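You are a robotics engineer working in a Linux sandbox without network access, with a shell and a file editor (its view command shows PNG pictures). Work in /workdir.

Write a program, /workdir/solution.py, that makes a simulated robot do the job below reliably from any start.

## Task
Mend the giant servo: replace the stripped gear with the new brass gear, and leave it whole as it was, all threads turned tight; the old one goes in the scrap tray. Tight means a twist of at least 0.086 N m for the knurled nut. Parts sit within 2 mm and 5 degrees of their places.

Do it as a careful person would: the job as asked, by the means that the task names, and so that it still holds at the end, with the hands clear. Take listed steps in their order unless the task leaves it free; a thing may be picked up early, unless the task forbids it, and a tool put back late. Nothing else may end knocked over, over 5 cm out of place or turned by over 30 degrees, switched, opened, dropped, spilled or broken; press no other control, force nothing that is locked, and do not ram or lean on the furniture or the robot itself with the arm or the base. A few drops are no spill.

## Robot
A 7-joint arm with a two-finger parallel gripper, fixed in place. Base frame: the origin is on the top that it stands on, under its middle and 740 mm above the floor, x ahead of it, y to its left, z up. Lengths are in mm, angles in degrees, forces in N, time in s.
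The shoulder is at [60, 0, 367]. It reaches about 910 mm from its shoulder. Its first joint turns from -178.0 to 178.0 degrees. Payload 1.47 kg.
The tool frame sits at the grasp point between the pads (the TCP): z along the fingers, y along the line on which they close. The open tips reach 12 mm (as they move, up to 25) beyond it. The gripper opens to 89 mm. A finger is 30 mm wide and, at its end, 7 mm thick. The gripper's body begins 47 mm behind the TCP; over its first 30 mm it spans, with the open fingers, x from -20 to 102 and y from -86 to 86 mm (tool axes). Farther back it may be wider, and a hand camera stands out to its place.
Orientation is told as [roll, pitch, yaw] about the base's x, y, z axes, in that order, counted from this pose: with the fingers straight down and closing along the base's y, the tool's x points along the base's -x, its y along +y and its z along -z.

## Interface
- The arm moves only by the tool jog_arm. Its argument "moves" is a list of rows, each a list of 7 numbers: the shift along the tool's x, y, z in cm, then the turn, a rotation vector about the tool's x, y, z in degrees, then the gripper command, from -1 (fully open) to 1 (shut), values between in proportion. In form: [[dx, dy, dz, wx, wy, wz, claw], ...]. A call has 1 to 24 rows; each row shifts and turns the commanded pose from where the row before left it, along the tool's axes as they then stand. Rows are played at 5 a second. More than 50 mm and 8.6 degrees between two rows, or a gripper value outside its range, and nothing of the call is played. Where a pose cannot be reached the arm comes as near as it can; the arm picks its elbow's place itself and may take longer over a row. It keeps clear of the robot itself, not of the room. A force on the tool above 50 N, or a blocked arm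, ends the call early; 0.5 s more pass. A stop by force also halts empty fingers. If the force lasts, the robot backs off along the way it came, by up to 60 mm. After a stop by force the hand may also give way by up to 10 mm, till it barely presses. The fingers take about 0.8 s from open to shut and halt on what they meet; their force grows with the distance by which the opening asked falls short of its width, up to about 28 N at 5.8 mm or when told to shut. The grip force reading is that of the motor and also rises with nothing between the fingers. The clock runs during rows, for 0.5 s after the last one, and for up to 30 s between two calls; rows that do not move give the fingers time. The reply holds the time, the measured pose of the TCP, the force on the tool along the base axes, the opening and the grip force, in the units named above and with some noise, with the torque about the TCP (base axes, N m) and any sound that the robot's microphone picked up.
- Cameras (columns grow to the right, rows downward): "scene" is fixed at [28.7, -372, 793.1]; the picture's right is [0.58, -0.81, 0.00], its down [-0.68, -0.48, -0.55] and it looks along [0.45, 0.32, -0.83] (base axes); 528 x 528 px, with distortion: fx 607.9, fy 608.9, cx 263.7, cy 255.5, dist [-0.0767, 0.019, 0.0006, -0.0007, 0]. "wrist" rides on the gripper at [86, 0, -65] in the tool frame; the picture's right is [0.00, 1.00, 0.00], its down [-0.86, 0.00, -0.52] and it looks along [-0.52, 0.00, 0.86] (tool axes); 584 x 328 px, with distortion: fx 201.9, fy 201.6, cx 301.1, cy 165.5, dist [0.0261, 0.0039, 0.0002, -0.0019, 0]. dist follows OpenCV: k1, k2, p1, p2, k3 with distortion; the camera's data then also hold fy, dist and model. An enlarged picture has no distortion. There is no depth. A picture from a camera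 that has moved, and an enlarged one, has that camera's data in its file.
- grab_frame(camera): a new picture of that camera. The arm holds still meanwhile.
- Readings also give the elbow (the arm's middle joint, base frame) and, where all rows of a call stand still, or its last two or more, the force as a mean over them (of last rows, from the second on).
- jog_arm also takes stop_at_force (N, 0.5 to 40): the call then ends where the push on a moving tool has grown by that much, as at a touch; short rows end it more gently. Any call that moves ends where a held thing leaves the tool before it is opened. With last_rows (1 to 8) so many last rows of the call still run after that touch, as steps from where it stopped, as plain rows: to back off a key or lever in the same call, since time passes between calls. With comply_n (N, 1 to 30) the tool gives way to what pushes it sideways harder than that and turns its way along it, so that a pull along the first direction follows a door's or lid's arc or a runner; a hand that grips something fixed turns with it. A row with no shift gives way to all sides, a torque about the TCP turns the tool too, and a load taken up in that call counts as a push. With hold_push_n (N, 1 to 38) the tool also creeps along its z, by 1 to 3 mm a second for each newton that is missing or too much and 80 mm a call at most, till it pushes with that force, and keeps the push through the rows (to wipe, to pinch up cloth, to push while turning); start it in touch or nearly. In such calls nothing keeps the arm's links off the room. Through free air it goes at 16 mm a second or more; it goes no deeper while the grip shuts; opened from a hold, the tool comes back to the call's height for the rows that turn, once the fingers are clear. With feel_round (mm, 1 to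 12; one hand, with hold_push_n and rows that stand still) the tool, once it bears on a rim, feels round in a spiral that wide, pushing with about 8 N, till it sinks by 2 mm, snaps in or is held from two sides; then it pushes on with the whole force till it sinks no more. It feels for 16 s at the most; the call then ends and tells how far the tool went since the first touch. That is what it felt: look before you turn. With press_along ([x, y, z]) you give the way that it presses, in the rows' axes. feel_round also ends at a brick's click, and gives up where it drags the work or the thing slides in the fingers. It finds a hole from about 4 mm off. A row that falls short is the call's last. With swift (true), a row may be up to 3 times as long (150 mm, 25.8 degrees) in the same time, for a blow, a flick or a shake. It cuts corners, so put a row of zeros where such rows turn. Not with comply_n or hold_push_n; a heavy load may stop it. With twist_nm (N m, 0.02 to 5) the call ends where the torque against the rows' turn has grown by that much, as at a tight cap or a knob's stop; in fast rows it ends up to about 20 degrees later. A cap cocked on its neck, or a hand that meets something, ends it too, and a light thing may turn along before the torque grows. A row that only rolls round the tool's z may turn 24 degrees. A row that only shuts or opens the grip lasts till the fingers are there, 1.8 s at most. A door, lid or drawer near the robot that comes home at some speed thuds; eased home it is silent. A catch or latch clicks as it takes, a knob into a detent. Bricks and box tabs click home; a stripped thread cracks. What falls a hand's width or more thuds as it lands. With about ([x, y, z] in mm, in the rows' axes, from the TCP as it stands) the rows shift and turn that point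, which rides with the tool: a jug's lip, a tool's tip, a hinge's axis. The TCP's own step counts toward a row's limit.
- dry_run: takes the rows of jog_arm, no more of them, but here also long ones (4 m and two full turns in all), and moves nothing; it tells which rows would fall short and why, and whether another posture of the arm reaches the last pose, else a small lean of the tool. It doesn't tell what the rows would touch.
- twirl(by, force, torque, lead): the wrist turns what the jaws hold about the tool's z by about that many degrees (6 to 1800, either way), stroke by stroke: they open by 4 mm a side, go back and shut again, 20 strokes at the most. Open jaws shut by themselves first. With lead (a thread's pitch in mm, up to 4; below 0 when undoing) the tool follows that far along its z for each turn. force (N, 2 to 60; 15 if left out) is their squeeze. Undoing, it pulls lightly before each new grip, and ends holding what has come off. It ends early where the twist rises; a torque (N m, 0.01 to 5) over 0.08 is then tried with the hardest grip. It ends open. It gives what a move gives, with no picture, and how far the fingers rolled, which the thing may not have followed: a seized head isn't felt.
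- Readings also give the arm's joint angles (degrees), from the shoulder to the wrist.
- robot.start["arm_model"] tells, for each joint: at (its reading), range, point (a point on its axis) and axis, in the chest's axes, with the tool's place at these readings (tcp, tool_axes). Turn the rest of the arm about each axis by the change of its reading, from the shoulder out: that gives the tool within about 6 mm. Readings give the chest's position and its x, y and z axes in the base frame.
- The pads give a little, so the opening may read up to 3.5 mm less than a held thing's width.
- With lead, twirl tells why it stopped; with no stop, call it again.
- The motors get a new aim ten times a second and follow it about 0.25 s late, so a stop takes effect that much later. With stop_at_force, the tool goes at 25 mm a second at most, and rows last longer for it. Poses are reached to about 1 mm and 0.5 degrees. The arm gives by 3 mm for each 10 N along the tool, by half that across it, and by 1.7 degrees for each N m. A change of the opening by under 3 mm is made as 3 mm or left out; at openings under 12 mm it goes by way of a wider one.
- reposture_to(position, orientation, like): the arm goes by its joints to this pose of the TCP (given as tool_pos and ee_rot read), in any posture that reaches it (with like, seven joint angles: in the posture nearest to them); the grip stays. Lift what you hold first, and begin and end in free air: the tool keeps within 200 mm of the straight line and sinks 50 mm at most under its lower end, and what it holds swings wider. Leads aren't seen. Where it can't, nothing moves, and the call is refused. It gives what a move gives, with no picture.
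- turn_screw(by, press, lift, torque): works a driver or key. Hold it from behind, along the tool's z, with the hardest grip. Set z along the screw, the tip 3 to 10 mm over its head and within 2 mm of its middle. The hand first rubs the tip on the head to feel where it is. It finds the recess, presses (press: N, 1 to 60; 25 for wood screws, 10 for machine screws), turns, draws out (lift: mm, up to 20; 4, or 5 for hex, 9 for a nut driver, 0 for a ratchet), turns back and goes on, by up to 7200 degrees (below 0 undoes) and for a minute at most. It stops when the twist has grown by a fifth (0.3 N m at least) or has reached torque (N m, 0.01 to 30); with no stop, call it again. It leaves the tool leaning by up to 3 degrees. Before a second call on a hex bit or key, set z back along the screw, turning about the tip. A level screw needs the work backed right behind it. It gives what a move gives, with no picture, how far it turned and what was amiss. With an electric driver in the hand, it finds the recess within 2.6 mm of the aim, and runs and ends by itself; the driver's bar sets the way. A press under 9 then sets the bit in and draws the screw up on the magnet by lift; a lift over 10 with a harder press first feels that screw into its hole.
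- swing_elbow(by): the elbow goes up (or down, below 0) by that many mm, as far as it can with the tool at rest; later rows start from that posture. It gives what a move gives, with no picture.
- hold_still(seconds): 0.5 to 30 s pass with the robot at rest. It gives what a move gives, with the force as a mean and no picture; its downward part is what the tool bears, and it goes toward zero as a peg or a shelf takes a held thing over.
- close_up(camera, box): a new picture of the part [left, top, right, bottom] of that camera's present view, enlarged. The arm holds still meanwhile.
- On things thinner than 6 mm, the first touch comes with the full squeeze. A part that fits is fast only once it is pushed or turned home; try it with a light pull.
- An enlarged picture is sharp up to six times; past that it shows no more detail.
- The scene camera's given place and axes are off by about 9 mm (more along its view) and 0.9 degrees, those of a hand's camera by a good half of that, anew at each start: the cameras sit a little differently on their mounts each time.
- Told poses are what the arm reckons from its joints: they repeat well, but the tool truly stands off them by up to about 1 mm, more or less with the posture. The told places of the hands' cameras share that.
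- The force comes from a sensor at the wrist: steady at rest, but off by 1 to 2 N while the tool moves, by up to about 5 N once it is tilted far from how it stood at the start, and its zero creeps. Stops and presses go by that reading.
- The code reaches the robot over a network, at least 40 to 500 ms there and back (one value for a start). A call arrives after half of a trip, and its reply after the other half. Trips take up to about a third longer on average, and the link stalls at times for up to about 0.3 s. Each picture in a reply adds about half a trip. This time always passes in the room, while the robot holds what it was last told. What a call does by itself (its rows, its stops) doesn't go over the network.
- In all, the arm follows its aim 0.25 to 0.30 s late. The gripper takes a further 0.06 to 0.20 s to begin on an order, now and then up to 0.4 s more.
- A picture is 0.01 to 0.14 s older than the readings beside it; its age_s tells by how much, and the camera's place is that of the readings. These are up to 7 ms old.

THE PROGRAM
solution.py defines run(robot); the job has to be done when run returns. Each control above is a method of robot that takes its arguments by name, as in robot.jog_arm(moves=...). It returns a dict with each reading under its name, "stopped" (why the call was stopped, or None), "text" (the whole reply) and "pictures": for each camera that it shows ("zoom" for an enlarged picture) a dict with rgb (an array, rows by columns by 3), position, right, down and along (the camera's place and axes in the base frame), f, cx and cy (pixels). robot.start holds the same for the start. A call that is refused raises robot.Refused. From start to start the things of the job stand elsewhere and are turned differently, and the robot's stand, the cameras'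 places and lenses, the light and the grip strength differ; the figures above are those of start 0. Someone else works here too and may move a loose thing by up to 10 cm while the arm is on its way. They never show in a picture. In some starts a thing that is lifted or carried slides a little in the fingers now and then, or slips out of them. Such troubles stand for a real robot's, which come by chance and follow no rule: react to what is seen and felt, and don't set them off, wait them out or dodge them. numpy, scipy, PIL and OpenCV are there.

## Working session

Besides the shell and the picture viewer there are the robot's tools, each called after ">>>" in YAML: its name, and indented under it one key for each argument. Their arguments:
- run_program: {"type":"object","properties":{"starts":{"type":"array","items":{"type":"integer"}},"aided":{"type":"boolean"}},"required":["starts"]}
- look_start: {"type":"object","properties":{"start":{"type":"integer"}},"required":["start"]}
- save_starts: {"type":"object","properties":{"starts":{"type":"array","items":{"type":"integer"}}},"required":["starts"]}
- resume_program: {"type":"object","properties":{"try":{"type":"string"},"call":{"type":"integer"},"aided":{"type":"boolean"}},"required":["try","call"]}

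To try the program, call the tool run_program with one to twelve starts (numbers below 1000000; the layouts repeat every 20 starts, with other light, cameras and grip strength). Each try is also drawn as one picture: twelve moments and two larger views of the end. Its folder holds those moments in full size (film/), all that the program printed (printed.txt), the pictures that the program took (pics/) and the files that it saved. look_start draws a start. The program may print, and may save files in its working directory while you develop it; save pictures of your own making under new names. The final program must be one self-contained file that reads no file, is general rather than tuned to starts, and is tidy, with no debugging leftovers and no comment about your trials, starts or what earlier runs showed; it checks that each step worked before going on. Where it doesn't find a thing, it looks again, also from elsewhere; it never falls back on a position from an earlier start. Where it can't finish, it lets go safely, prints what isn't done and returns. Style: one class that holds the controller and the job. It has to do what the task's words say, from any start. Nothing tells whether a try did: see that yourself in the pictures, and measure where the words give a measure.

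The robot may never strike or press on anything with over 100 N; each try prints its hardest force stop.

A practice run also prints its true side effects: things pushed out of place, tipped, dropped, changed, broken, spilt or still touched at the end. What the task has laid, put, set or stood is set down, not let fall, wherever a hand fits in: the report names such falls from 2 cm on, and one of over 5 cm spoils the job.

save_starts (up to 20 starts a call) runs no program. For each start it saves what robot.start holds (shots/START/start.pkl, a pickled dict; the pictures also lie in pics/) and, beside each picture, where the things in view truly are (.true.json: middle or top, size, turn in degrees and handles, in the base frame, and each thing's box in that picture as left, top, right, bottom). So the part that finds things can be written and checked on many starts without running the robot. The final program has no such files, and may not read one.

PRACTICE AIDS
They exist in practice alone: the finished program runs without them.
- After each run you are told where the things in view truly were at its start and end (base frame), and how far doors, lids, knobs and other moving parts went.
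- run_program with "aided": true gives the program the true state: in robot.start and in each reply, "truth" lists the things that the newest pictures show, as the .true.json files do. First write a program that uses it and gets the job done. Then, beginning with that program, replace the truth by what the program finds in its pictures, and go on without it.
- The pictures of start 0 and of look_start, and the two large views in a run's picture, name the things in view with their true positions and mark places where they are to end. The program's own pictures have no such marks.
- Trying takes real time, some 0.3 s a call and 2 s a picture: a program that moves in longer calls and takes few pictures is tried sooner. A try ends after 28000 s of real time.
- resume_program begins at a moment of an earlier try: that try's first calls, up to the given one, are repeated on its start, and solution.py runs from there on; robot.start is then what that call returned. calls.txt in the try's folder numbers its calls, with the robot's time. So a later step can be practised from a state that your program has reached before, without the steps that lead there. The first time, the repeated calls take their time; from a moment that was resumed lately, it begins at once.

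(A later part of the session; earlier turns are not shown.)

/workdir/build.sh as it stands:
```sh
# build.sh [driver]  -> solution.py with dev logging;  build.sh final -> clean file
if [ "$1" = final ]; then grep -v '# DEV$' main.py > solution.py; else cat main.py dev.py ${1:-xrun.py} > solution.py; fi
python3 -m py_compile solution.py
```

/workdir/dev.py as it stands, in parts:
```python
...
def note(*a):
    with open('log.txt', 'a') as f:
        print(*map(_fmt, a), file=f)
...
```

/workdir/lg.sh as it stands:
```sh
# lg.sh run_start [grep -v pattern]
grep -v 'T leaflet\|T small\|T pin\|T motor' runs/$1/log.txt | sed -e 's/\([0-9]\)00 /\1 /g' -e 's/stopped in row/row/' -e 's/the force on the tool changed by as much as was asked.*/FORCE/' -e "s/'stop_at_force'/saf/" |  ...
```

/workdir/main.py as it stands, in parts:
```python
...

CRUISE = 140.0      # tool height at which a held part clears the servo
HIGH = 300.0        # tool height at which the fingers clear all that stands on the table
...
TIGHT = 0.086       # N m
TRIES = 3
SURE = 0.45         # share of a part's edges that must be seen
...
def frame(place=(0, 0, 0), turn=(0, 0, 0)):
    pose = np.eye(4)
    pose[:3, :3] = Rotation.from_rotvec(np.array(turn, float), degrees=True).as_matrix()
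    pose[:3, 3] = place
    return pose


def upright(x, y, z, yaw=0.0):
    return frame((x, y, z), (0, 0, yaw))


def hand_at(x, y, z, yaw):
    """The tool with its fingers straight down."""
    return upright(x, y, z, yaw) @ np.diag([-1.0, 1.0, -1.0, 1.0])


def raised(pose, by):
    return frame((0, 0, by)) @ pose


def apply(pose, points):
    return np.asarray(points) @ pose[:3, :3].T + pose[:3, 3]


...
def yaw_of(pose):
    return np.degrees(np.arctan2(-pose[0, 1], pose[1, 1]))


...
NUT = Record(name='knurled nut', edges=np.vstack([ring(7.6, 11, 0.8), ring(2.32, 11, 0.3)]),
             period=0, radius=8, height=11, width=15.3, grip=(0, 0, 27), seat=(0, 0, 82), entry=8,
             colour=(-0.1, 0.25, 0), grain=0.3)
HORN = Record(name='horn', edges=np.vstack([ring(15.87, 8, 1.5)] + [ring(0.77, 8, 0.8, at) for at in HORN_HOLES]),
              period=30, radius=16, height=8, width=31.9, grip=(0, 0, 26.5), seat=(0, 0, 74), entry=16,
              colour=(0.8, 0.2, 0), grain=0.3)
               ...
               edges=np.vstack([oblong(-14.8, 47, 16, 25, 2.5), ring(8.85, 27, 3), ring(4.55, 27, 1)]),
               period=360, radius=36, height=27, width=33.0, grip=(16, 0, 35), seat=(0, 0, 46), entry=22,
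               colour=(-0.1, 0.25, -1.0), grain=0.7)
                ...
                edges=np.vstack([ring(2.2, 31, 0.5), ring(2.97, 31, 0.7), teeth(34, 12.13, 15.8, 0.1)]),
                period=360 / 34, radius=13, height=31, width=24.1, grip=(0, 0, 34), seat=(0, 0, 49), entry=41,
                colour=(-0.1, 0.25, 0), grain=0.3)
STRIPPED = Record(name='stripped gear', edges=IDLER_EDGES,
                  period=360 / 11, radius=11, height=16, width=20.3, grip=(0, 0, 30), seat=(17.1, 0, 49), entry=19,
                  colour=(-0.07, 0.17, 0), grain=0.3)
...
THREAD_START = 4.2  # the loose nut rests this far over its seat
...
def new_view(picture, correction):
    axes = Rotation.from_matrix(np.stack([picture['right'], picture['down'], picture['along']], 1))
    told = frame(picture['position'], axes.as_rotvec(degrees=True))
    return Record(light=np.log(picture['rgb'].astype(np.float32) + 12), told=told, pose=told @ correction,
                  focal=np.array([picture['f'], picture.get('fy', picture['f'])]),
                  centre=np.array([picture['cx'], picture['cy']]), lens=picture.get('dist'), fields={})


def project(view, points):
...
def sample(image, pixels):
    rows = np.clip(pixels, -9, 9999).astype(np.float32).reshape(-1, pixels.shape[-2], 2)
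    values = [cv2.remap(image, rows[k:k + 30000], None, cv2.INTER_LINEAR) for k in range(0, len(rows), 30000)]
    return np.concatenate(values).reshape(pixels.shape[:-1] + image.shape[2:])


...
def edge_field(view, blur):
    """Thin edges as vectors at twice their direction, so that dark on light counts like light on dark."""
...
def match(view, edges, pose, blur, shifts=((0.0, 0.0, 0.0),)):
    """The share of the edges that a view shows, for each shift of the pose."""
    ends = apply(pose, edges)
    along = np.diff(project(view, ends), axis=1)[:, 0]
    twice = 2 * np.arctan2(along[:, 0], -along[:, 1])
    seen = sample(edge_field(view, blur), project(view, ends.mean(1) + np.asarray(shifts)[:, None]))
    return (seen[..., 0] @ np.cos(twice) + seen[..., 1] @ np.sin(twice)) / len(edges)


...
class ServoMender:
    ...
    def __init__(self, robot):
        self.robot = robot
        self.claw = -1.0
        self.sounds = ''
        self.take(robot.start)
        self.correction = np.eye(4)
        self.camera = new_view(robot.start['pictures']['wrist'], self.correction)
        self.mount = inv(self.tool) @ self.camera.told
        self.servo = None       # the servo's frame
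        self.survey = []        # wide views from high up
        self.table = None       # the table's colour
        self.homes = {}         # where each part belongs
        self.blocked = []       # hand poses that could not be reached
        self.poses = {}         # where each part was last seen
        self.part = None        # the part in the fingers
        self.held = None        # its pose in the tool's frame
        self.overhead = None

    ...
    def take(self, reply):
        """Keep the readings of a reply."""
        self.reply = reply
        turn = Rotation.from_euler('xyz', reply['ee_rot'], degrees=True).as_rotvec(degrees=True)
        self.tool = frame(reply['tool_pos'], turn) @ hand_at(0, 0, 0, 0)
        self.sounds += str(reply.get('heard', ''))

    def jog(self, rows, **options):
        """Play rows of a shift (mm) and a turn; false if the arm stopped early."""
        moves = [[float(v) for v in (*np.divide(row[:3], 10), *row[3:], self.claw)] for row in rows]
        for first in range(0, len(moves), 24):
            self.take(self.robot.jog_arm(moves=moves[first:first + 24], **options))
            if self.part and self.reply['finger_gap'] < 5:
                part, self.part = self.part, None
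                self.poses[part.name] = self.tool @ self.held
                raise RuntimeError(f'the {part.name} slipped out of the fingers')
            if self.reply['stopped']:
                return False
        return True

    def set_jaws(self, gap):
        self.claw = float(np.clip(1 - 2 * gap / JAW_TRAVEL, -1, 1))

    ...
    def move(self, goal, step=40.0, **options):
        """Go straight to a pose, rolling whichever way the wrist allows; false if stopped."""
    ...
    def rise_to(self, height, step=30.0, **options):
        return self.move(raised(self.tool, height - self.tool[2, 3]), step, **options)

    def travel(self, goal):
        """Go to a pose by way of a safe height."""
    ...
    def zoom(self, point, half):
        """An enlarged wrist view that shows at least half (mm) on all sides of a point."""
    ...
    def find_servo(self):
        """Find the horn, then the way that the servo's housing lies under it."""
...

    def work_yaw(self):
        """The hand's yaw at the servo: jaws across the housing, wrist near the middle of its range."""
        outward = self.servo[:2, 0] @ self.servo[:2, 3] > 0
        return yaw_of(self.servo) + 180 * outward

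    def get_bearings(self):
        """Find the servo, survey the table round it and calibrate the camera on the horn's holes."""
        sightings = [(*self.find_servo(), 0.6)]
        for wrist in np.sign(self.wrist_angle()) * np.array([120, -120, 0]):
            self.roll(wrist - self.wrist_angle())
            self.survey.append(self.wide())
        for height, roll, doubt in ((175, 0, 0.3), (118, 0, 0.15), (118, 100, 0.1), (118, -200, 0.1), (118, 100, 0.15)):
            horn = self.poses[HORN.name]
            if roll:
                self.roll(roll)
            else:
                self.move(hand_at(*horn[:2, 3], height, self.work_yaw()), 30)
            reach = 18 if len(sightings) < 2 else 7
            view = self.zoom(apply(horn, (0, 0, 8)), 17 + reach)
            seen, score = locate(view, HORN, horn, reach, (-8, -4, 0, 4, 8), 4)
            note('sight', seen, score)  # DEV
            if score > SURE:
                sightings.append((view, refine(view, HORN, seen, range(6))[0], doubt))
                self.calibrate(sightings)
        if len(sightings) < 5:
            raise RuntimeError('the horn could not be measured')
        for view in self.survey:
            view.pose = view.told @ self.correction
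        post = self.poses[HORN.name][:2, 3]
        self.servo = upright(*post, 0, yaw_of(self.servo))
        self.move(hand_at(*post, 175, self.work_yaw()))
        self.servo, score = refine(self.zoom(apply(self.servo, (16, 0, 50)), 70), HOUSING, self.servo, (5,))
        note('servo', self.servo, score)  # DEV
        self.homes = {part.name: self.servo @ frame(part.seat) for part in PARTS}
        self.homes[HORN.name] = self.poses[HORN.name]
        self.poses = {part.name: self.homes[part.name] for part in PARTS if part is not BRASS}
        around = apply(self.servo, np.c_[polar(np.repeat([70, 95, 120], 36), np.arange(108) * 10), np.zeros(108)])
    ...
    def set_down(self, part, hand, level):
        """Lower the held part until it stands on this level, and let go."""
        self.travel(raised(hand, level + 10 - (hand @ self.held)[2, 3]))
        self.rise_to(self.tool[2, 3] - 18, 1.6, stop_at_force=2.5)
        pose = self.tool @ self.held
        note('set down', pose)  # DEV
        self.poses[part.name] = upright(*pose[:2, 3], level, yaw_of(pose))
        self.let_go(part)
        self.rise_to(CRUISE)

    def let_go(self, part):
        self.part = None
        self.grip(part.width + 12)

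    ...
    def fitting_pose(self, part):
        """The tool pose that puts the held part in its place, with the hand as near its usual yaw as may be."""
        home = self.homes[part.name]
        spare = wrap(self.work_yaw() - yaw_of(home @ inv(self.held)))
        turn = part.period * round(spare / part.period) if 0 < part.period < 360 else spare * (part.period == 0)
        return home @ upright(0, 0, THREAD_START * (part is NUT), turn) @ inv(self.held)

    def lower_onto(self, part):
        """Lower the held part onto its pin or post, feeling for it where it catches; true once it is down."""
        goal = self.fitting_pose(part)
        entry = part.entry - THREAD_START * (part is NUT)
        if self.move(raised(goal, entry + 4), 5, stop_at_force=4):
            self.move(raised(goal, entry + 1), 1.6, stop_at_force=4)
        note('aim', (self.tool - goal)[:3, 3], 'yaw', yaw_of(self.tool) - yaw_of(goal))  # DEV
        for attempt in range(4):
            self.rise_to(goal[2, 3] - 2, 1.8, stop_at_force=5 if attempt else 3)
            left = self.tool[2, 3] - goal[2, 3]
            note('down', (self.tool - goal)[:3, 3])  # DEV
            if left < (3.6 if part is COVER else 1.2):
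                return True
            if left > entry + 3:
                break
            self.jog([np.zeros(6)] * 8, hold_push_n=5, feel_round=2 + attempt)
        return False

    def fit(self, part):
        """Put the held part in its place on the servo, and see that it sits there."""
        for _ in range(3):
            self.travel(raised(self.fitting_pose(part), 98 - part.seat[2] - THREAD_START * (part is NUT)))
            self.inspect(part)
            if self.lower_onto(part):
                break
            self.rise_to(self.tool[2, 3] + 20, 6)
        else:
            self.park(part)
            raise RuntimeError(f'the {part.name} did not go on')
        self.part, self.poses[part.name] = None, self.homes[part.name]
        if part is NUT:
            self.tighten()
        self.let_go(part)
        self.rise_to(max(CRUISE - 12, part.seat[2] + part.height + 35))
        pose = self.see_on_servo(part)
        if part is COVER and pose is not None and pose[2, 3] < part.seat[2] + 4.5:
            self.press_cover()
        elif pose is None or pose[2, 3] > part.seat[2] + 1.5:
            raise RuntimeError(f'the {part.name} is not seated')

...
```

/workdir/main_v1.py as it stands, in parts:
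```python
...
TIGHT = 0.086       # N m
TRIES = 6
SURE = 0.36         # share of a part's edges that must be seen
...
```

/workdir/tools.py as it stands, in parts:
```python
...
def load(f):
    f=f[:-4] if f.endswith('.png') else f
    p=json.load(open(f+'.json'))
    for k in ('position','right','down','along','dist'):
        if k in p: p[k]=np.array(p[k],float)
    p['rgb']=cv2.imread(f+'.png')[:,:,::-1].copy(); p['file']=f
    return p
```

```bash
cd /workdir && for s in 0 3 7 10 11 13 14 17 18; do echo "== $s"; grep -h 'SETBACK\|in hand' runs/020_start$s/log.txt | sed -e 's/\([0-9]\)00 /\1 /g' | cut -c1-190; done
```

```text
== 0
in hand knurled nut was [-0.63, 0.0, 27.2] now [-1.88, -0.7, 27.19] yaw 0.0 0.951 full [-2.12, -0.73, 27.38] [0.21, -0.25, -1.46] 0.955
in hand horn was [-0.2, 0.0, 26.3] now [-0.37, -0.77, 26.3] yaw -0.656 0.697 full [0.2, -0.64, 25.73] [-1.43, -0.03, -0.69] 0.866
in hand gear cover was [-15.74, 0.0, 34.8] now [-15.46, -0.75, 34.8] yaw -0.081 0.828 full [-15.44, -0.93, 34.78] [0.4, -0.18, 0.08] 0.832
in hand output gear was [0.21, 0.0, 33.9] now [0.17, -0.69, 33.9] yaw 1.398 0.633 full [1.21, -0.77, 33.12] [0.06, 0.25, 0.08] 0.704
in hand stripped gear was [0.26, 0.0, 30.1] now [0.5, -0.77, 30.1] yaw 0.804 0.669 full [0.38, -0.76, 30.05] [-0.0, -0.64, 0.17] 0.671
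in hand brass gear was [-0.24, 0.0, 29.9] now [-0.21, -0.49, 29.9] yaw 0.262 0.843 full [-0.44, -0.93, 29.97] [1.64, -0.54, 0.71] 0.859
in hand brass gear was [-0.21, -0.49, 29.9] now [-0.21, -0.49, 29.9] yaw 0.172 0.845 full [-0.62, -0.94, 30.08] [1.64, -0.68, 0.72] 0.866
in hand brass gear was [-0.21, -0.49, 29.9] now [-0.27, -0.51, 29.9] yaw -0.296 0.845 full [-0.32, -0.92, 29.86] [1.52, -0.4, 0.57] 0.858
SETBACK the output gear is not where it was seen
in hand output gear was [-0.22, 0.0, 33.8] now [-1.22, -0.78, 33.8] yaw 0.693 0.657 full [-0.22, -0.71, 33.11] [-0.24, 0.37, -0.08] 0.720
in hand output gear was [-1.22, -0.78, 33.8] now [-1.23, -0.79, 33.8] yaw -0.117 0.660 full [-0.28, -0.73, 33.1] [-0.22, 0.3, -0.16] 0.725
in hand gear cover was [-15.59, 0.0, 35.09] now [-15.77, -0.95, 35.09] yaw -0.430 0.833 full [-15.9, -1.07, 35.06] [0.31, -0.26, 0.04] 0.841
in hand gear cover was [-15.77, -0.95, 35.09] now [-15.88, -0.96, 35.09] yaw -0.001 0.833 full [-15.94, -1.05, 35.04] [0.19, -0.24, -0.01] 0.838
in hand horn was [0.24, 0.0, 26.8] now [0.77, -0.74, 26.8] yaw -0.019 0.825 full [1.05, -0.75, 26.45] [-0.03, -0.28, -0.01] 0.879
in hand horn was [0.77, -0.74, 26.8] now [0.72, -0.71, 26.8] yaw -0.079 0.810 full [1.11, -0.74, 26.41] [0.01, -0.16, -0.04] 0.859
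in hand knurled nut was [-1.2, 0.0, 27.1] now [-1.17, -0.69, 27.1] yaw 0.0 0.926 full [-1.97, -0.69, 27.75] [0.14, -0.5, -2.02] 0.929
in hand knurled nut was [-1.17, -0.69, 27.1] now [-1.2, -0.7, 27.1] yaw 0.0 0.941 full [-2.03, -0.76, 27.79] [0.42, -0.51, -3.17] 0.949
== 3
in hand knurled nut was [0.71, 0.0, 27.0] now [0.25, 0.11, 27.0] yaw 0.0 0.990 full [0.11, 0.09, 27.01] [0.1, -0.68, -3.17] 1.012
in hand horn was [-0.34, 0.0, 26.6] now [-2.48, 0.05, 26.59] yaw 0.313 0.744 full [-2.38, -0.0, 26.43] [0.6, -0.31, 0.25] 0.787
in hand gear cover was [-15.81, 0.0, 34.97] now [-17.56, 0.1, 34.97] yaw -0.001 0.796 full [-17.83, -0.05, 35.07] [0.32, -0.32, 0.12] 0.804
in hand output gear was [0.03, 0.0, 33.7] now [-1.79, -0.08, 33.69] yaw -0.197 0.685 full [-1.26, 0.24, 33.27] [-0.67, 0.24, -0.36] 0.741
in hand stripped gear was [0.15, 0.0, 30.1] now [-2.01, 0.19, 30.09] yaw -0.083 0.782 full [-2.8, -0.09, 31.0] [0.84, 0.36, 0.45] 0.794
in hand brass gear was [-1.11, 0.0, 30.4] now [-2.68, 0.26, 30.4] yaw -0.002 0.735 full [-2.72, -0.23, 30.4] [1.7, -0.16, 0.95] 0.742
in hand brass gear was [-2.68, 0.26, 30.4] now [-2.67, 0.25, 30.4] yaw -0.284 0.705 full [-4.17, -0.36, 31.86] [1.84, -0.15, 0.84] 0.723
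in hand brass gear was [-2.67, 0.25, 30.4] now [1.13, 0.53, 30.4] yaw -10.396 0.367 full [-2.06, 0.35, 28.65] [0.98, -14.66, -0.67] 0.658
in hand output gear was [0.36, 0.0, 35.0] now [-1.2, -0.07, 35.01] yaw 0.073 0.726 full [-0.65, 0.13, 34.54] [-0.39, 0.17, -0.17] 0.758
in hand output gear was [-1.2, -0.07, 35.01] now [-1.19, -0.05, 35.01] yaw 0.056 0.725 full [-0.5, 0.15, 34.29] [-0.39, -0.04, -0.22] 0.763
in hand gear cover was [-15.29, 0.0, 34.95] now [-17.38, -0.14, 34.95] yaw -0.634 0.786 full [-17.98, -0.11, 35.4] [-0.07, -0.27, 0.01] 0.803
in hand gear cover was [-17.38, -0.14, 34.95] now [-17.33, -0.12, 34.95] yaw 0.023 0.782 full [-18.79, -0.3, 35.66] [0.32, -1.05, 0.53] 0.795
in hand horn was [0.72, 0.0, 26.3] now [-1.28, 0.05, 26.3] yaw -0.332 0.773 full [-1.39, 0.11, 26.39] [-0.6, -0.12, -0.21] 0.795
in hand horn was [-1.28, 0.05, 26.3] now [-1.29, 0.01, 26.3] yaw -0.092 0.767 full [-1.37, 0.09, 26.34] [-0.58, -0.25, -0.33] 0.793
in hand knurled nut was [0.68, 0.0, 26.6] now [-0.81, 0.03, 26.6] yaw 0.0 1.001 full [-0.94, -0.01, 26.67] [0.19, -0.44, -3.89] 1.015
in hand knurled nut was [-0.81, 0.03, 26.6] now [-0.8, 0.04, 26.6] yaw 0.0 0.944 full [-0.93, 0.03, 26.63] [0.07, -0.64, 0.37] 0.963
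== 7
in hand knurled nut was [-0.41, 0.0, 26.6] now [-0.09, 0.48, 26.6] yaw 0.0 0.916 full [-0.88, 0.44, 27.27] [0.14, -0.44, -0.48] 0.929
in hand horn was [0.42, 0.0, 26.3] now [-1.08, 0.5, 26.29] yaw 0.501 0.828 full [-1.02, 0.42, 26.19] [0.56, -0.28, 0.24] 0.868
in hand gear cover was [-16.37, 0.0, 34.63] now [-17.56, 0.43, 34.63] yaw 0.375 0.788 full [-18.17, 0.35, 35.05] [0.17, 0.43, 0.07] 0.806
in hand output gear was [0.05, 0.0, 34.1] now [-1.23, 0.43, 34.09] yaw -1.413 0.718 full [-0.66, 0.6, 33.61] [-0.39, -0.03, -0.16] 0.749
in hand stripped gear was [0.77, 0.0, 30.1] now [-0.76, 0.55, 30.1] yaw 0.107 0.716 full [-1.69, 0.38, 30.84] [0.67, -0.44, 0.35] 0.717
in hand brass gear was [-0.05, 0.0, 29.3] now [-0.7, 0.45, 29.3] yaw 0.339 0.848 full [-1.54, 0.25, 30.0] [0.74, -0.23, 0.43] 0.857
in hand brass gear was [-0.7, 0.45, 29.3] now [-0.75, 0.44, 29.3] yaw -0.495 0.834 full [-1.76, 0.29, 30.14] [0.51, -0.3, 0.2] 0.840
in hand output gear was [0.24, 0.0, 34.3] now [-0.11, 0.45, 34.3] yaw -0.587 0.677 full [0.72, 0.67, 33.58] [-0.48, -0.01, -0.22] 0.733
in hand output gear was [-0.11, 0.45, 34.3] now [-0.1, 0.42, 34.3] yaw -0.083 0.694 full [0.52, 0.62, 33.81] [-0.4, 0.11, -0.27] 0.742
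in hand gear cover was [-16.09, 0.0, 35.16] now [-17.59, 0.41, 35.16] yaw 0.343 0.817 full [-17.56, 0.29, 35.05] [0.25, -0.26, 0.06] 0.827
in hand gear cover was [-17.59, 0.41, 35.16] now [-17.63, 0.44, 35.16] yaw 0.041 0.813 full [-19.22, 0.32, 36.13] [0.28, -0.36, 0.48] 0.819
in hand horn was [-0.92, 0.0, 27.1] now [-2.24, 0.46, 27.1] yaw -0.047 0.741 full [-1.53, 0.5, 26.38] [-0.35, -0.14, -0.1] 0.864
in hand horn was [-1.53, 0.5, 26.38] now [-1.53, 0.51, 26.38] yaw 0.001 0.854 full [-1.56, 0.52, 26.41] [0.0, 0.01, 0.0] 0.855
in hand knurled nut was [1.05, 0.0, 26.1] now [-0.04, 0.36, 26.1] yaw 0.0 0.867 full [-0.28, 0.57, 26.31] [-1.06, -0.02, 0.73] 0.903
in hand knurled nut was [-0.04, 0.36, 26.1] now [-0.04, 0.35, 26.1] yaw 0.0 0.910 full [-1.01, 0.58, 26.91] [-1.11, -0.55, -2.07] 0.950
== 10
in hand knurled nut was [-0.18, 0.0, 26.5] now [-0.39, -0.5, 26.5] yaw 0.0 0.933 full [-1.31, -0.5, 27.24] [-0.06, -0.73, -1.65] 0.949
in hand horn was [-0.34, 0.0, 26.5] now [-0.15, -0.54, 26.5] yaw 0.428 0.780 full [-0.09, -0.57, 26.41] [0.33, -0.29, 0.17] 0.811
in hand gear cover was [-16.01, 0.0, 34.85] now [-15.57, -0.58, 34.85] yaw 0.128 0.750 full [-16.89, -0.54, 35.47] [-0.23, -0.96, -0.65] 0.735
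in hand output gear was [-0.11, 0.0, 33.9] now [0.15, -0.5, 33.9] yaw 0.335 0.760 full [0.63, -0.5, 33.47] [0.02, -0.05, 0.06] 0.778
in hand stripped gear was [0.96, 0.0, 30.2] now [0.92, -0.56, 30.2] yaw -0.470 0.809 full [0.31, -0.52, 30.59] [-0.17, -0.68, -0.15] 0.812
SETBACK the stripped gear slipped out of the fingers
in hand stripped gear was [-0.38, 0.0, 30.2] now [0.02, -0.72, 30.2] yaw -1.295 0.711 full [0.06, -0.31, 30.27] [-1.5, 0.48, -0.83] 0.727
SETBACK the stripped gear slipped out of the fingers
in hand stripped gear was [0.0, 0.0, 29.6] now [0.59, -0.42, 29.6] yaw 0.286 0.766 full [-0.02, -0.38, 30.07] [-0.18, -0.35, -0.05] 0.769
in hand brass gear was [-0.11, 0.0, 29.9] now [0.41, -0.51, 29.9] yaw -0.279 0.871 full [0.46, -0.28, 29.89] [-0.83, 0.19, -0.29] 0.876
in hand brass gear was [0.41, -0.51, 29.9] now [0.41, -0.52, 29.9] yaw -0.059 0.884 full [0.33, -0.39, 29.95] [-0.45, -0.1, -0.15] 0.885
SETBACK the brass gear is not seated
in hand brass gear was [-0.23, 0.0, 30.1] now [0.14, -0.55, 30.1] yaw 0.079 0.772 full [-0.58, -0.39, 30.91] [-0.66, 0.58, -0.25] 0.782
in hand brass gear was [0.14, -0.55, 30.1] now [0.13, -0.57, 30.1] yaw -0.092 0.835 full [-0.6, -0.6, 30.8] [0.05, 0.11, 0.02] 0.836
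in hand output gear was [0.02, 0.0, 33.7] now [1.12, -0.47, 33.7] yaw 0.055 0.739 full [1.34, -0.49, 33.58] [0.06, 0.16, 0.12] 0.744
in hand output gear was [1.12, -0.47, 33.7] now [1.09, -0.47, 33.7] yaw -0.075 0.779 full [1.28, -0.49, 33.62] [0.06, 0.2, 0.07] 0.783
in hand gear cover was [-15.33, 0.0, 34.78] now [-15.01, -0.8, 34.77] yaw -0.745 0.736 full [-15.96, -0.78, 35.12] [-0.27, -0.99, -0.58] 0.766
in hand gear cover was [-15.01, -0.8, 34.77] now [-15.09, -0.85, 34.77] yaw -0.073 0.731 full [-16.06, -0.97, 35.14] [0.38, -0.98, 0.46] 0.747
in hand horn was [0.35, 0.0, 26.5] now [1.58, -0.52, 26.49] yaw -0.408 0.761 full [1.56, -0.45, 26.46] [-0.7, -0.13, -0.32] 0.799
in hand horn was [1.58, -0.52, 26.49] now [1.55, -0.54, 26.49] yaw 0.008 0.774 full [1.62, -0.45, 26.41] [-0.63, -0.07, -0.29] 0.809
in hand knurled nut was [0.15, 0.0, 26.4] now [0.38, -0.5, 26.4] yaw 0.0 0.974 full [-0.23, -0.5, 26.84] [0.03, -0.75, -1.61] 0.987
in hand knurled nut was [0.38, -0.5, 26.4] now [0.38, -0.49, 26.4] yaw 0.0 0.996 full [-0.3, -0.47, 26.92] [-0.2, -0.71, 0.28] 1.007
== 11
in hand knurled nut was [0.25, 0.0, 27.3] now [-0.61, 0.2, 27.3] yaw 0.0 0.887 full [-1.49, 0.12, 27.91] [0.31, -0.84, 0.56] 0.893
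in hand horn was [-0.58, 0.0, 27.3] now [1.53, 0.13, 27.29] yaw 0.375 0.793 full [1.4, 0.05, 27.43] [0.56, 0.06, 0.26] 0.825
in hand gear cover was [-15.16, 0.0, 34.86] now [-12.88, 0.04, 34.84] yaw 0.905 0.785 full [-14.34, -0.05, 35.69] [0.29, -0.85, 0.47] 0.793
in hand output gear was [-0.64, 0.0, 34.3] now [1.94, 0.25, 34.29] yaw 0.759 0.644 full [2.14, 0.2, 34.24] [0.15, 0.32, 0.04] 0.654
in hand stripped gear was [-0.38, 0.0, 31.2] now [2.3, 0.17, 31.19] yaw 0.622 0.727 full [0.92, 0.21, 32.58] [-0.36, 0.55, -0.19] 0.747
SETBACK the brass gear is not where it was seen
in hand brass gear was [0.15, 0.0, 30.2] now [0.95, -0.14, 30.21] yaw 0.704 0.825 full [0.01, 0.25, 30.86] [-1.5, -0.71, -0.55] 0.842
in hand brass gear was [0.95, -0.14, 30.21] now [0.95, -0.17, 30.21] yaw -0.084 0.808 full [0.16, 0.24, 30.97] [-1.55, 0.38, -0.63] 0.838
in hand output gear was [-0.35, 0.0, 34.2] now [2.23, 0.25, 34.19] yaw 0.521 0.668 full [2.62, 0.09, 34.02] [0.36, 0.4, 0.28] 0.704
in hand output gear was [2.23, 0.25, 34.19] now [2.24, 0.24, 34.19] yaw -0.126 0.692 full [2.67, 0.13, 33.9] [0.26, 0.22, 0.1] 0.713
in hand gear cover was [-16.65, 0.0, 34.76] now [-14.24, 0.16, 34.74] yaw -0.144 0.789 full [-15.68, -0.09, 35.43] [0.51, -0.83, 0.48] 0.811
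in hand gear cover was [-14.24, 0.16, 34.74] now [-14.31, 0.18, 34.74] yaw 0.101 0.774 full [-15.68, 0.0, 35.71] [0.38, 0.28, 0.3] 0.815
SETBACK the gear cover did not snap home
in hand gear cover was [-15.4, 0.0, 34.95] now [-14.8, 0.05, 34.95] yaw 0.202 0.801 full [-15.18, -0.1, 35.16] [0.37, -0.16, 0.05] 0.803
in hand gear cover was [-14.8, 0.05, 34.95] now [-14.81, 0.06, 34.95] yaw -0.051 0.782 full [-15.01, -0.14, 35.11] [0.52, 0.03, 0.03] 0.787
SETBACK the gear cover did not snap home
in hand gear cover was [-16.81, 0.0, 35.51] now [-16.36, -0.03, 35.51] yaw 0.862 0.624 full [-16.69, 0.01, 35.2] [-0.01, -2.08, 0.4] 0.797
in hand gear cover was [-16.69, 0.01, 35.2] now [-16.69, -0.01, 35.2] yaw 0.022 0.804 full [-15.93, 0.1, 34.56] [-0.13, -0.67, -0.11] 0.803
in hand horn was [-0.37, 0.0, 27.4] now [1.97, 0.15, 27.4] yaw -0.225 0.819 full [1.77, 0.17, 27.56] [-0.2, -0.21, -0.1] 0.824
in hand horn was [1.97, 0.15, 27.4] now [2.09, 0.15, 27.4] yaw -11.233 0.757 full [2.02, 0.19, 27.46] [-0.44, -0.03, -0.23] 0.770
in hand knurled nut was [-0.47, 0.0, 27.2] now [1.46, 0.24, 27.2] yaw 0.0 0.925 full [1.44, 0.14, 27.22] [0.51, -0.01, 1.21] 0.943
in hand knurled nut was [1.46, 0.24, 27.2] now [1.44, 0.22, 27.2] yaw 0.0 1.005 full [1.27, 0.06, 27.31] [0.85, -0.14, -1.09] 1.036
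== 13
in hand knurled nut was [0.42, 0.0, 26.9] now [0.68, -0.31, 26.9] yaw 0.0 0.635 full [-0.39, -0.21, 27.85] [-0.11, -0.19, 0.74] 0.669
in hand horn was [-0.43, 0.0, 27.2] now [0.58, -0.34, 27.2] yaw -0.140 0.756 full [-0.21, -0.29, 27.92] [-0.01, -0.32, 0.0] 0.790
in hand gear cover was [-15.89, 0.0, 35.5] now [-14.11, -0.26, 35.5] yaw 0.574 0.716 full [-17.21, -0.05, 37.48] [0.06, -0.58, 0.62] 0.732
in hand output gear was [0.22, 0.0, 34.0] now [1.73, -0.41, 34.0] yaw -0.220 0.718 full [1.25, -0.27, 34.37] [-0.25, -0.07, -0.18] 0.737
SETBACK the output gear slipped out of the fingers
SETBACK the output gear is not where it was seen
in hand output gear was [0.27, 0.0, 34.7] now [0.33, -0.34, 34.7] yaw -0.275 0.690 full [0.27, -0.31, 34.84] [-0.04, 0.25, -0.05] 0.694
in hand stripped gear was [-0.13, 0.0, 30.6] now [1.25, -0.34, 30.6] yaw 0.525 0.819 full [0.04, -0.2, 31.79] [-0.16, 0.47, -0.12] 0.827
in hand brass gear was [0.57, 0.0, 30.7] now [0.1, 0.0, 30.7] yaw 1.175 0.782 full [-0.85, -0.23, 31.63] [1.07, 0.36, 0.57] 0.807
in hand brass gear was [0.1, 0.0, 30.7] now [0.34, -0.36, 30.7] yaw 15.704 0.808 full [-0.9, -0.2, 31.91] [-0.23, 0.49, -0.18] 0.828
in hand output gear was [0.06, 0.0, 34.1] now [0.83, -0.33, 34.1] yaw 0.682 0.614 full [0.79, -0.29, 34.26] [-0.06, 0.34, -0.04] 0.625
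in hand output gear was [0.83, -0.33, 34.1] now [0.87, -0.36, 34.1] yaw 0.067 0.696 full [0.94, -0.33, 34.08] [-0.07, 0.1, -0.06] 0.697
in hand gear cover was [-16.15, 0.0, 34.54] now [-14.41, -0.24, 34.55] yaw 0.869 0.710 full [-16.19, -0.1, 35.7] [-0.04, 0.09, -0.07] 0.738
in hand gear cover was [-14.41, -0.24, 34.55] now [-14.47, -0.28, 34.55] yaw -0.165 0.732 full [-17.36, -0.12, 36.45] [0.07, -0.38, 0.63] 0.767
SETBACK the gear cover did not snap home
in hand gear cover was [-15.57, 0.0, 35.05] now [-16.06, -0.27, 35.05] yaw 0.821 0.726 full [-16.99, -0.26, 35.52] [0.28, -0.56, 0.46] 0.749
in hand gear cover was [-16.06, -0.27, 35.05] now [-16.07, -0.31, 35.05] yaw 0.511 0.724 full [-17.0, -0.24, 35.5] [0.17, -0.65, 1.02] 0.738
SETBACK the gear cover did not snap home
in hand gear cover was [-15.68, 0.0, 35.3] now [-19.04, 0.1, 35.31] yaw -0.092 0.555 full [-17.82, -0.33, 33.96] [0.55, -2.42, 0.29] 0.754
in hand gear cover was [-17.82, -0.33, 33.96] now [-17.83, -0.37, 33.96] yaw 0.036 0.765 full [-18.14, -0.45, 34.13] [0.31, -0.13, 0.02] 0.768
in hand horn was [-0.57, 0.0, 26.2] now [-0.05, -0.28, 26.2] yaw 0.190 0.827 full [-0.45, -0.3, 26.58] [0.44, -0.08, 0.33] 0.867
in hand horn was [-0.05, -0.28, 26.2] now [-0.05, -0.29, 26.2] yaw 0.016 0.768 full [-0.31, -0.36, 26.43] [0.56, -0.07, 0.32] 0.793
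in hand knurled nut was [-0.79, 0.0, 27.4] now [0.86, -0.3, 27.4] yaw 0.0 0.977 full [0.14, -0.25, 28.0] [-0.03, -0.28, -0.88] 0.990
in hand knurled nut was [0.86, -0.3, 27.4] now [0.86, -0.31, 27.4] yaw 0.0 1.013 full [0.24, -0.26, 27.93] [-0.03, -0.24, -1.39] 1.035
== 14
in hand knurled nut was [-0.16, 0.0, 27.3] now [0.1, 0.73, 27.3] yaw 0.0 0.831 full [0.79, 0.6, 26.79] [0.55, 0.9, 1.84] 0.861
in hand horn was [0.06, 0.0, 26.4] now [0.13, 0.7, 26.4] yaw 0.520 0.802 full [0.17, 0.58, 26.37] [0.83, 0.06, 0.39] 0.855
in hand gear cover was [-16.41, 0.0, 35.17] now [-15.86, 0.49, 35.17] yaw -0.296 0.787 full [-17.28, 0.43, 36.02] [0.25, -0.73, 0.66] 0.771
in hand output gear was [0.4, 0.0, 34.5] now [0.9, 0.63, 34.49] yaw -0.082 0.713 full [1.19, 0.59, 34.34] [0.06, 0.29, 0.01] 0.725
in hand stripped gear was [-0.9, 0.0, 29.7] now [0.55, 0.69, 29.7] yaw 0.067 0.761 full [-0.74, 0.75, 30.98] [-0.0, 0.16, 0.13] 0.775
in hand brass gear was [0.59, 0.0, 29.3] now [0.02, 0.34, 29.3] yaw -0.927 0.802 full [-0.63, 0.96, 29.86] [-2.19, -0.16, -0.78] 0.824
in hand brass gear was [0.02, 0.34, 29.3] now [0.03, 0.35, 29.3] yaw -0.053 0.802 full [-0.77, 0.86, 29.99] [-1.68, -0.17, -0.92] 0.826
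in hand output gear was [0.13, 0.0, 33.9] now [-0.84, 0.42, 33.91] yaw -0.461 0.697 full [-0.27, 0.69, 33.54] [-0.67, 0.33, -0.41] 0.772
in hand output gear was [-0.84, 0.42, 33.91] now [-0.85, 0.42, 33.91] yaw -0.173 0.687 full [-0.35, 0.74, 33.59] [-0.72, 0.29, -0.65] 0.763
in hand gear cover was [-15.58, 0.0, 34.63] now [-14.88, 0.61, 34.63] yaw -0.051 0.770 full [-15.48, 0.58, 34.96] [0.08, -0.37, 0.03] 0.783
in hand gear cover was [-14.88, 0.61, 34.63] now [-14.86, 0.63, 34.63] yaw 0.035 0.799 full [-17.42, 0.58, 36.36] [0.48, -0.29, 0.57] 0.800
in hand horn was [-0.22, 0.0, 26.5] now [-0.87, 0.63, 26.5] yaw -0.312 0.840 full [-1.08, 0.71, 26.71] [-0.6, -0.03, -0.41] 0.868
in hand horn was [-0.87, 0.63, 26.5] now [-0.9, 0.65, 26.5] yaw 0.084 0.796 full [-0.93, 0.72, 26.55] [-0.54, 0.06, -0.21] 0.819
in hand knurled nut was [-0.16, 0.0, 27.1] now [0.9, 0.7, 27.1] yaw 0.0 0.889 full [0.94, 0.74, 27.09] [-0.25, 0.2, 0.8] 0.897
in hand knurled nut was [0.9, 0.7, 27.1] now [0.9, 0.68, 27.1] yaw 0.0 0.953 full [0.41, 0.83, 27.53] [-0.62, -0.31, -0.26] 0.954
== 17
in hand knurled nut was [-0.07, 0.0, 26.2] now [0.34, -0.34, 26.2] yaw 0.0 0.934 full [-1.23, -0.34, 27.42] [0.39, -0.94, 1.56] 0.968
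in hand horn was [0.44, 0.0, 26.4] now [1.61, -0.44, 26.4] yaw -0.137 0.751 full [1.19, -0.36, 26.73] [-0.46, -0.55, -0.1] 0.785
in hand gear cover was [-16.04, 0.0, 35.45] now [-14.9, -0.41, 35.45] yaw 0.006 0.746 full [-16.84, -0.35, 36.49] [0.13, -1.03, 0.65] 0.748
in hand output gear was [-0.42, 0.0, 34.0] now [0.84, -0.48, 34.0] yaw -0.168 0.706 full [1.01, -0.29, 33.93] [-0.42, 0.16, -0.29] 0.728
in hand stripped gear was [0.38, 0.0, 30.1] now [1.8, -0.39, 30.11] yaw -0.151 0.838 full [0.99, -0.2, 30.89] [-0.51, 0.28, -0.21] 0.846
in hand brass gear was [0.23, 0.0, 30.4] now [1.37, -0.45, 30.4] yaw 0.089 0.808 full [1.0, -0.29, 30.83] [-0.52, 0.45, -0.14] 0.819
in hand brass gear was [1.37, -0.45, 30.4] now [1.35, -0.44, 30.4] yaw 0.045 0.812 full [0.09, -0.22, 31.56] [-0.53, 0.2, -0.24] 0.822
in hand output gear was [-0.16, 0.0, 33.9] now [0.29, -0.4, 33.9] yaw -0.213 0.666 full [0.12, -0.37, 34.13] [-0.06, 0.32, 0.01] 0.675
in hand output gear was [0.29, -0.4, 33.9] now [0.31, -0.41, 33.9] yaw 0.034 0.775 full [0.36, -0.45, 33.87] [0.1, 0.05, 0.03] 0.776
in hand gear cover was [-15.95, 0.0, 35.59] now [-14.95, -0.33, 35.6] yaw -0.054 0.750 full [-16.56, -0.7, 36.35] [0.94, -1.06, 0.74] 0.751
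in hand gear cover was [-14.95, -0.33, 35.6] now [-14.93, -0.34, 35.6] yaw 0.007 0.765 full [-14.89, -0.63, 35.52] [0.65, -0.11, 0.15] 0.769
in hand horn was [0.34, 0.0, 26.7] now [1.31, -0.38, 26.71] yaw 0.118 0.733 full [1.29, -0.48, 26.67] [0.93, -0.14, 0.36] 0.785
in hand horn was [1.31, -0.38, 26.71] now [1.27, -0.37, 26.71] yaw 0.061 0.753 full [1.33, -0.47, 26.63] [0.8, -0.13, 0.45] 0.807
in hand knurled nut was [0.01, 0.0, 27.3] now [1.1, -0.37, 27.3] yaw 0.0 0.899 full [-0.14, -0.48, 28.29] [0.7, -0.83, 3.32] 0.937
in hand knurled nut was [1.1, -0.37, 27.3] now [1.12, -0.37, 27.3] yaw 0.0 0.903 full [0.1, -0.44, 28.13] [0.63, -0.57, -1.84] 0.926
== 18
in hand knurled nut was [0.23, 0.0, 27.1] now [0.33, -0.58, 27.1] yaw 0.0 0.835 full [-1.4, -0.69, 28.48] [0.36, -1.16, 3.74] 0.861
in hand horn was [-0.38, 0.0, 26.2] now [1.2, -0.71, 26.19] yaw -0.385 0.727 full [0.72, -0.61, 26.68] [-0.8, 0.05, -0.36] 0.813
in hand gear cover was [-15.81, 0.0, 35.13] now [-13.85, -0.49, 35.12] yaw 0.122 0.696 full [-16.6, -0.43, 37.12] [-0.28, -0.05, -0.58] 0.770
in hand output gear was [0.23, 0.0, 34.2] now [2.31, -0.62, 34.2] yaw -0.345 0.615 full [2.05, -0.71, 34.44] [0.19, 0.07, 0.09] 0.622
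in hand stripped gear was [0.48, 0.0, 30.5] now [2.89, -0.6, 30.48] yaw 0.530 0.721 full [0.61, -0.68, 32.54] [0.26, -0.05, 0.23] 0.750
SETBACK the brass gear is not where it was seen
in hand brass gear was [0.13, 0.0, 29.3] now [2.01, -0.82, 29.29] yaw -0.241 0.795 full [1.44, -0.71, 30.11] [-0.47, 1.29, -0.25] 0.820
in hand brass gear was [2.01, -0.82, 29.29] now [2.01, -0.84, 29.29] yaw -0.039 0.777 full [-0.32, -0.74, 31.38] [-0.47, 0.07, -0.21] 0.807
in hand output gear was [-0.94, 0.0, 33.9] now [-0.59, -0.6, 33.9] yaw 0.299 0.633 full [-0.98, -0.71, 34.29] [0.28, 0.22, 0.21] 0.653
in hand output gear was [-0.59, -0.6, 33.9] now [-0.63, -0.59, 33.9] yaw 0.069 0.649 full [-1.27, -0.72, 34.54] [0.28, 0.3, 0.28] 0.670
SETBACK the output gear is not seated
in hand output gear was [0.16, 0.0, 34.4] now [2.05, -0.68, 34.39] yaw -1.109 0.608 full [1.65, -0.78, 34.8] [0.2, 0.21, 0.14] 0.618
in hand output gear was [2.05, -0.68, 34.39] now [2.08, -0.69, 34.39] yaw -0.114 0.648 full [1.81, -0.68, 34.69] [0.01, 0.18, 0.01] 0.653
in hand gear cover was [-16.22, 0.0, 35.64] now [-14.54, -0.63, 35.63] yaw 0.8 0.717 full [-18.57, -0.15, 38.26] [-0.95, -0.81, -0.18] 0.766
in hand gear cover was [-14.54, -0.63, 35.63] now [-14.52, -0.7, 35.63] yaw -0.083 0.728 full [-16.92, -0.7, 37.35] [-0.05, 0.03, -0.53] 0.780
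SETBACK the gear cover did not snap home
in hand gear cover was [-15.44, 0.0, 34.87] now [-13.52, -0.6, 34.87] yaw 0.234 0.687 full [-16.2, -0.81, 36.04] [0.47, -2.0, -0.4] 0.758
in hand gear cover was [-13.52, -0.6, 34.87] now [-13.56, -0.63, 34.87] yaw -0.005 0.702 full [-16.21, -0.81, 36.02] [0.36, -1.94, -0.33] 0.786
in hand horn was [-0.59, 0.0, 26.9] now [0.88, -0.73, 26.9] yaw -0.427 0.747 full [0.52, -0.7, 27.28] [-0.39, 0.16, -0.33] 0.800
in hand horn was [0.88, -0.73, 26.9] now [0.89, -0.76, 26.9] yaw 0.017 0.790 full [0.49, -0.72, 27.28] [-0.27, 0.02, -0.07] 0.819
in hand knurled nut was [0.13, 0.0, 26.8] now [1.86, -0.65, 26.79] yaw 0.0 0.877 full [1.07, -0.67, 27.46] [0.1, -0.35, 0.49] 0.894
in hand knurled nut was [1.86, -0.65, 26.79] now [1.89, -0.65, 26.79] yaw 0.0 0.866 full [0.43, -0.68, 28.0] [0.24, -0.84, -4.42] 0.891
```

```bash
cd /workdir && for s in 0 3 7 10 11 13 14 17 18; do echo "== $s" $(grep -h '^aim' runs/020_start$s/log.txt | sed -e 's/aim //; s/ yaw.*//; s/, [-0-9.]*\]/]/' ); done; bash lg.sh 020_start14 200 | grep -B3 -A3 '50 N\|too high\|blocked' | head -30; grep -h -o 'stopped in row [0-9]*: [a-z ]*' runs/020_start14/log.txt | sed 's/row [0-9]*//' | sort | uniq -c
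```

```text
== 0 [0.11, -0.19] [0.35, 0.22] [-0.95, 0.52] [0.31, -0.25] [-0.38, 0.06] [-0.4, -0.67]
== 3 [-0.14, 0.34] [-0.01, -0.48] [-0.58, -0.31] [0.6, 0.45] [0.57, 0.54] [-0.49, -0.53]
== 7 [-0.3, 1.01] [0.67, -0.42] [0.18, -1.01] [-0.09, -0.13] [-0.2, -0.72]
== 10 [-0.47, 0.24] [0.17, 0.15] [-0.29, -0.43] [0.16, 0.25] [0.22, 0.24] [-0.03, -0.79]
== 11 [0.2, -0.53] [-0.07, 0.19] [0.3, 0.17] [0.11, -0.62] [-0.47, -0.16] [-0.13, -0.38] [0.37, 0.36]
== 13 [-1.06, 0.35] [-1.39, 0.22] [-0.69, -0.23] [-0.69, -0.19] [1.31, 0.59] [-0.34, -0.49] [0.33, 0.31]
== 14 [-0.23, 0.17] [-0.99, 0.99] [-0.84, 0.42] [0.15, -0.74] [0.64, -0.38]
== 17 [-0.17, -0.32] [-0.15, 0.1] [0.58, 0.27] [0.02, 0.36] [-0.03, 0.91]
== 18 [0.44, 0.13] [0.11, 0.1] [0.3, -0.33] [-0.62, 0.08] [-0.42, -0.05] [-0.12, -0.55] [-1.34, 0.09]
spot [478.86 -308.20 140.00 | -134.5 t0.0] 0.321
    #131 212.9 jog 2  [478.9, -307.6, 139.6] [0.0, 0.0, -134.5] F [-0.6, 0.5, -0.6] Tz -0.010 gap 24.0 28.1 J7 -57.6   
        T output gear [480.0, -307.0, 121.0] 10.0 0
    #132 214.7 jog 4  [479.1, -307.7, 49.0] [-0.4, 0.1, -134.6] F [-0.3, 0.2, 0.8] Tz -0.010 gap 6.8 28.1 J7 -51.7  row 4: the force on the tool passed its limit at 50 N (the readings are from after t
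        T output gear [480.0, -306.0, 16.0] 9.0 1
    #133 215.9 jog 12 {saf: 2.5} [479.0, -307.5, 49.0] [-0.5, 0.2, -134.6] F [-0.2, 0.6, 0.2] Tz 0.0 gap 6.8 28.2 J7 -51.8  row 2: FORCE
set down [479.95 -307.00 14.51 | 45.5 t0.8]
      7 stopped in : it sank and bears again
     16 stopped in : the force on the tool changed by as much as was asked
      1 stopped in : the force on the tool passed its limit at 
      1 stopped in : the torque grew by the amount asked
```

```bash
cd /workdir && cp main.py main_v2.py && python3 - <<'EOF'
s=open('main.py').read()
def rep(a,b,n=1):
    global s
    assert s.count(a)==n,(a,s.count(a))
    s=s.replace(a,b)
rep("TRIES = 3","TRIES = 6")
rep("""    seen = sample(edge_field(view, blur), project(view, ends.mean(1) + np.asarray(shifts)[:, None]))
    return (seen[..., 0] @ np.cos(twice) + seen[..., 1] @ np.sin(twice)) / len(edges)
""","""    scores = []
    for batch in np.array_split(np.asarray(shifts), len(shifts) // 500 + 1):
        seen = sample(edge_field(view, blur), project(view, ends.mean(1) + batch[:, None]))
        scores.append(seen[..., 0] @ np.cos(twice) + seen[..., 1] @ np.sin(twice))
    return np.concatenate(scores) / len(edges)
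""")
rep("""        self.take(robot.start)
        self.correction = np.eye(4)
        self.camera = new_view(robot.start['pictures']['wrist'], self.correction)
        self.mount = inv(self.tool) @ self.camera.told
""","""        self.bias = np.eye(4)   # takes the tool's readings to the frame in which the camera's place is told
        self.take(robot.start)
        self.correction = np.eye(4)
        self.camera = new_view(robot.start['pictures']['wrist'], self.correction)
        self.mount = inv(self.tool) @ self.camera.told
""")
rep("self.tool = frame(reply['tool_pos'], turn) @ hand_at(0, 0, 0, 0)","self.tool = self.bias @ frame(reply['tool_pos'], turn) @ hand_at(0, 0, 0, 0)")
rep("""            reach = 18 if len(sightings) < 2 else 7
            view = self.zoom(apply(horn, (0, 0, 8)), 17 + reach)
""","""            self.rest()
            reach = 18 if len(sightings) < 2 else 7
            view = self.zoom(apply(horn, (0, 0, 8)), 17 + reach)
            stations.append((self.tool, view.told))
""")
rep("""        sightings = [(*self.find_servo(), 0.6)]
""","""        sightings, stations = [(*self.find_servo(), 0.6)], []
""")
rep("""        for view in self.survey:
            view.pose = view.told @ self.correction
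""","""        self.align(stations)
        for view in self.survey:
            view.pose = view.told @ self.correction
""")
rep("""    def work_yaw(self):""","""    def align(self, stations):
        \"\"\"Fit the camera's told mounting and the bias of the readings to pairs of tool and camera poses.\"\"\"
        rows = np.vstack([np.c_[tool[:3, :3], np.eye(3, 2)] for tool, _ in stations])
        values = np.linalg.lstsq(rows, np.hstack([(told - tool)[:3, 3] for tool, told in stations]), rcond=None)[0]
        turns = Rotation.from_matrix([(inv(tool) @ told)[:3, :3] for tool, told in stations])
        self.mount = frame(values[:3], turns.mean().as_rotvec(degrees=True))
        self.bias = frame((*values[3:], 0))
        self.tool = self.bias @ self.tool
        note('align', values)  # DEV

    def work_yaw(self):""")
rep("""    def set_jaws(self, gap):""","""    def rest(self):
        self.take(self.robot.hold_still(seconds=0.5))

    def set_jaws(self, gap):""")
# deeper grips
rep("width=15.3, grip=(0, 0, 27)","width=15.3, grip=(0, 0, 27)")
rep("width=33.0, grip=(16, 0, 35)","width=33.0, grip=(16, 0, 29)")
rep("width=24.1, grip=(0, 0, 34)","width=24.1, grip=(0, 0, 27.5)")
rep("width=20.3, grip=(0, 0, 30)","width=20.3, grip=(0, 0, 27)")
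rep("""            if self.part and self.reply['finger_gap'] < 5:
                part, self.part = self.part, None
                self.poses[part.name] = self.tool @ self.held
                raise RuntimeError(f'the {part.name} slipped out of the fingers')
""","""            if self.part and self.reply['finger_gap'] < self.part.width - 4:
                self.lose()
""")
rep("""    def rest(self):""","""    def lose(self):
        \"\"\"The part has left the pads: note where, and get the fingers clear of it.\"\"\"
        part, pose = self.part, self.tool @ self.held
        self.poses[part.name] = upright(*pose[:2, 3], 0, yaw_of(pose))
        self.let_go(part)
        self.rise_to(max(CRUISE, self.tool[2, 3]), 10)
        raise RuntimeError(f'the {part.name} slipped out of the fingers')

    def rest(self):""")
rep("""        self.travel(raised(hand, level + 10 - (hand @ self.held)[2, 3]))
        self.rise_to(self.tool[2, 3] - 18, 1.6, stop_at_force=2.5)
""","""        self.travel(hand)
        landing = self.tool[2, 3] + level - (self.tool @ self.held)[2, 3]
        if self.rise_to(landing + 6, 5, stop_at_force=4):
            self.rise_to(landing - 8, 1.6, stop_at_force=2.5)
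""")
rep("""        if self.move(raised(goal, entry + 4), 5, stop_at_force=4):
            self.move(raised(goal, entry + 1), 1.6, stop_at_force=4)
""","""        for lift in (5, 3, 2, 1.5, 1):
            if not self.move(raised(goal, entry + lift), 5, stop_at_force=4):
                break
            self.rest()
            if lift < 3 and norm((self.tool - goal)[:2, 3]) < 0.4:
                break
""")
rep("""        turn = part.period * round(spare / part.period) if 0 < part.period < 360 else spare * (part.period == 0)
""","""        if part is HORN:
            spare = spare - np.clip(spare, -110, 110)
        turn = part.period * round(spare / part.period) if 0 < part.period < 360 else spare * (part.period == 0)
""")
rep("pose[2, 3] > part.seat[2] + 1.5:","pose[2, 3] > part.seat[2] + 2.5:")
rep("""            self.travel(raised(self.fitting_pose(part), 98 - part.seat[2] - THREAD_START * (part is NUT)))
""","""            self.travel(raised(self.fitting_pose(part), 108 - part.seat[2] - THREAD_START * (part is NUT)))
""")
rep("CRUISE = 140.0 ","CRUISE = 135.0 ")
open('main.py','w').write(s)
EOF
grep -n "CRUISE" main.py | head -40; bash build.sh; python3 - <<'EOF'
import json,glob
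t=json.load(open(glob.glob('/workdir/shots/3/*scene*.true.json')[0] if glob.glob('/workdir/shots/3/*scene*.true.json') else glob.glob('/workdir/shots/3/**/*.true.json',recursive=True)[0]))
print(json.dumps(t)[:1500])
EOF
```

```text
15:CRUISE = 135.0      # tool height at which a held part clears the servo
333:        self.rise_to(max(CRUISE, self.tool[2, 3]), 10)
368:        level = max(CRUISE, goal[2, 3])
369:        if self.tool[2, 3] < CRUISE - 5:
370:            self.rise_to(CRUISE)
571:        hands = [hand_at(x, y, CRUISE, yaw) @ frame((-ahead, 0, 0)) for yaw in yaws]
610:                self.travel(hand_at(*middle[:2], max(CRUISE - 12, middle[2] + part.height + 35), self.work_yaw()))
683:        self.rise_to(CRUISE)
708:        self.rise_to(CRUISE)
731:            options.append((fault[best] + liking[best] + abs(turn) / 400, fault[best], hand_at(*places[best, :2], CRUISE, yaw)))
771:        self.set_down(part, hand_at(*tray[:2, 3], CRUISE, yaw), TRAY.floor)
825:        self.rise_to(max(CRUISE - 12, part.seat[2] + part.height + 35))
842:            self.rise_to(CRUISE - 12)
919:        self.rise_to(CRUISE + 60)
{"time_s": 0.0, "things": [{"name": "brass gear", "centre": [345.0, -299.0, 8.0], "size": [21.0, 20.0, 16.0], "yaw": -89.0, "tilt": 0, "foot_top_z": [0.0, 16.0], "box": [259, 65, 273, 79]}, {"name": "round servo horn", "centre": [414.0, -152.0, 78.0], "size": [32.0, 32.0, 8.0], "yaw": 0.0, "tilt": 0, "foot_top_z": [74.0, 82.0], "box": [344, 115, 365, 135]}, {"name": "gear cover", "centre": [430.0, -152.0, 60.0], "size": [64.0, 33.0, 27.0], "yaw": 0.0, "tilt": 0, "foot_top_z": [46.0, 73.0], "box": [338, 109, 364, 149]}, {"name": "knurled nut", "centre": [414.0, -152.0, 87.0], "size": [16.0, 16.0, 11.0], "yaw": 0.0, "tilt": 0, "foot_top_z": [82.0, 93.0], "box":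 [349, 121, 361, 133]}, {"name": "scrap tray", "top": [430.0, 48.0, 4.0], "size": [104.0, 79.0], "yaw": 0.0}, {"name": "pin board", "centre": [220.0, -142.0, 9.0], "size": [170.0, 50.0, 17.0], "yaw": 0.0, "tilt": 0, "foot_top_z": [0.0, 17.0], "box": [344, -2, 383, 45]}, {"name": "scrap tray", "centre": [430.0, 48.0, 13.0], "size": [110.0, 85.0, 25.0], "yaw": 0.0, "tilt": 0, "foot_top_z": [0.0, 25.0], "box": [417, 88, 490, 149]}]}
```

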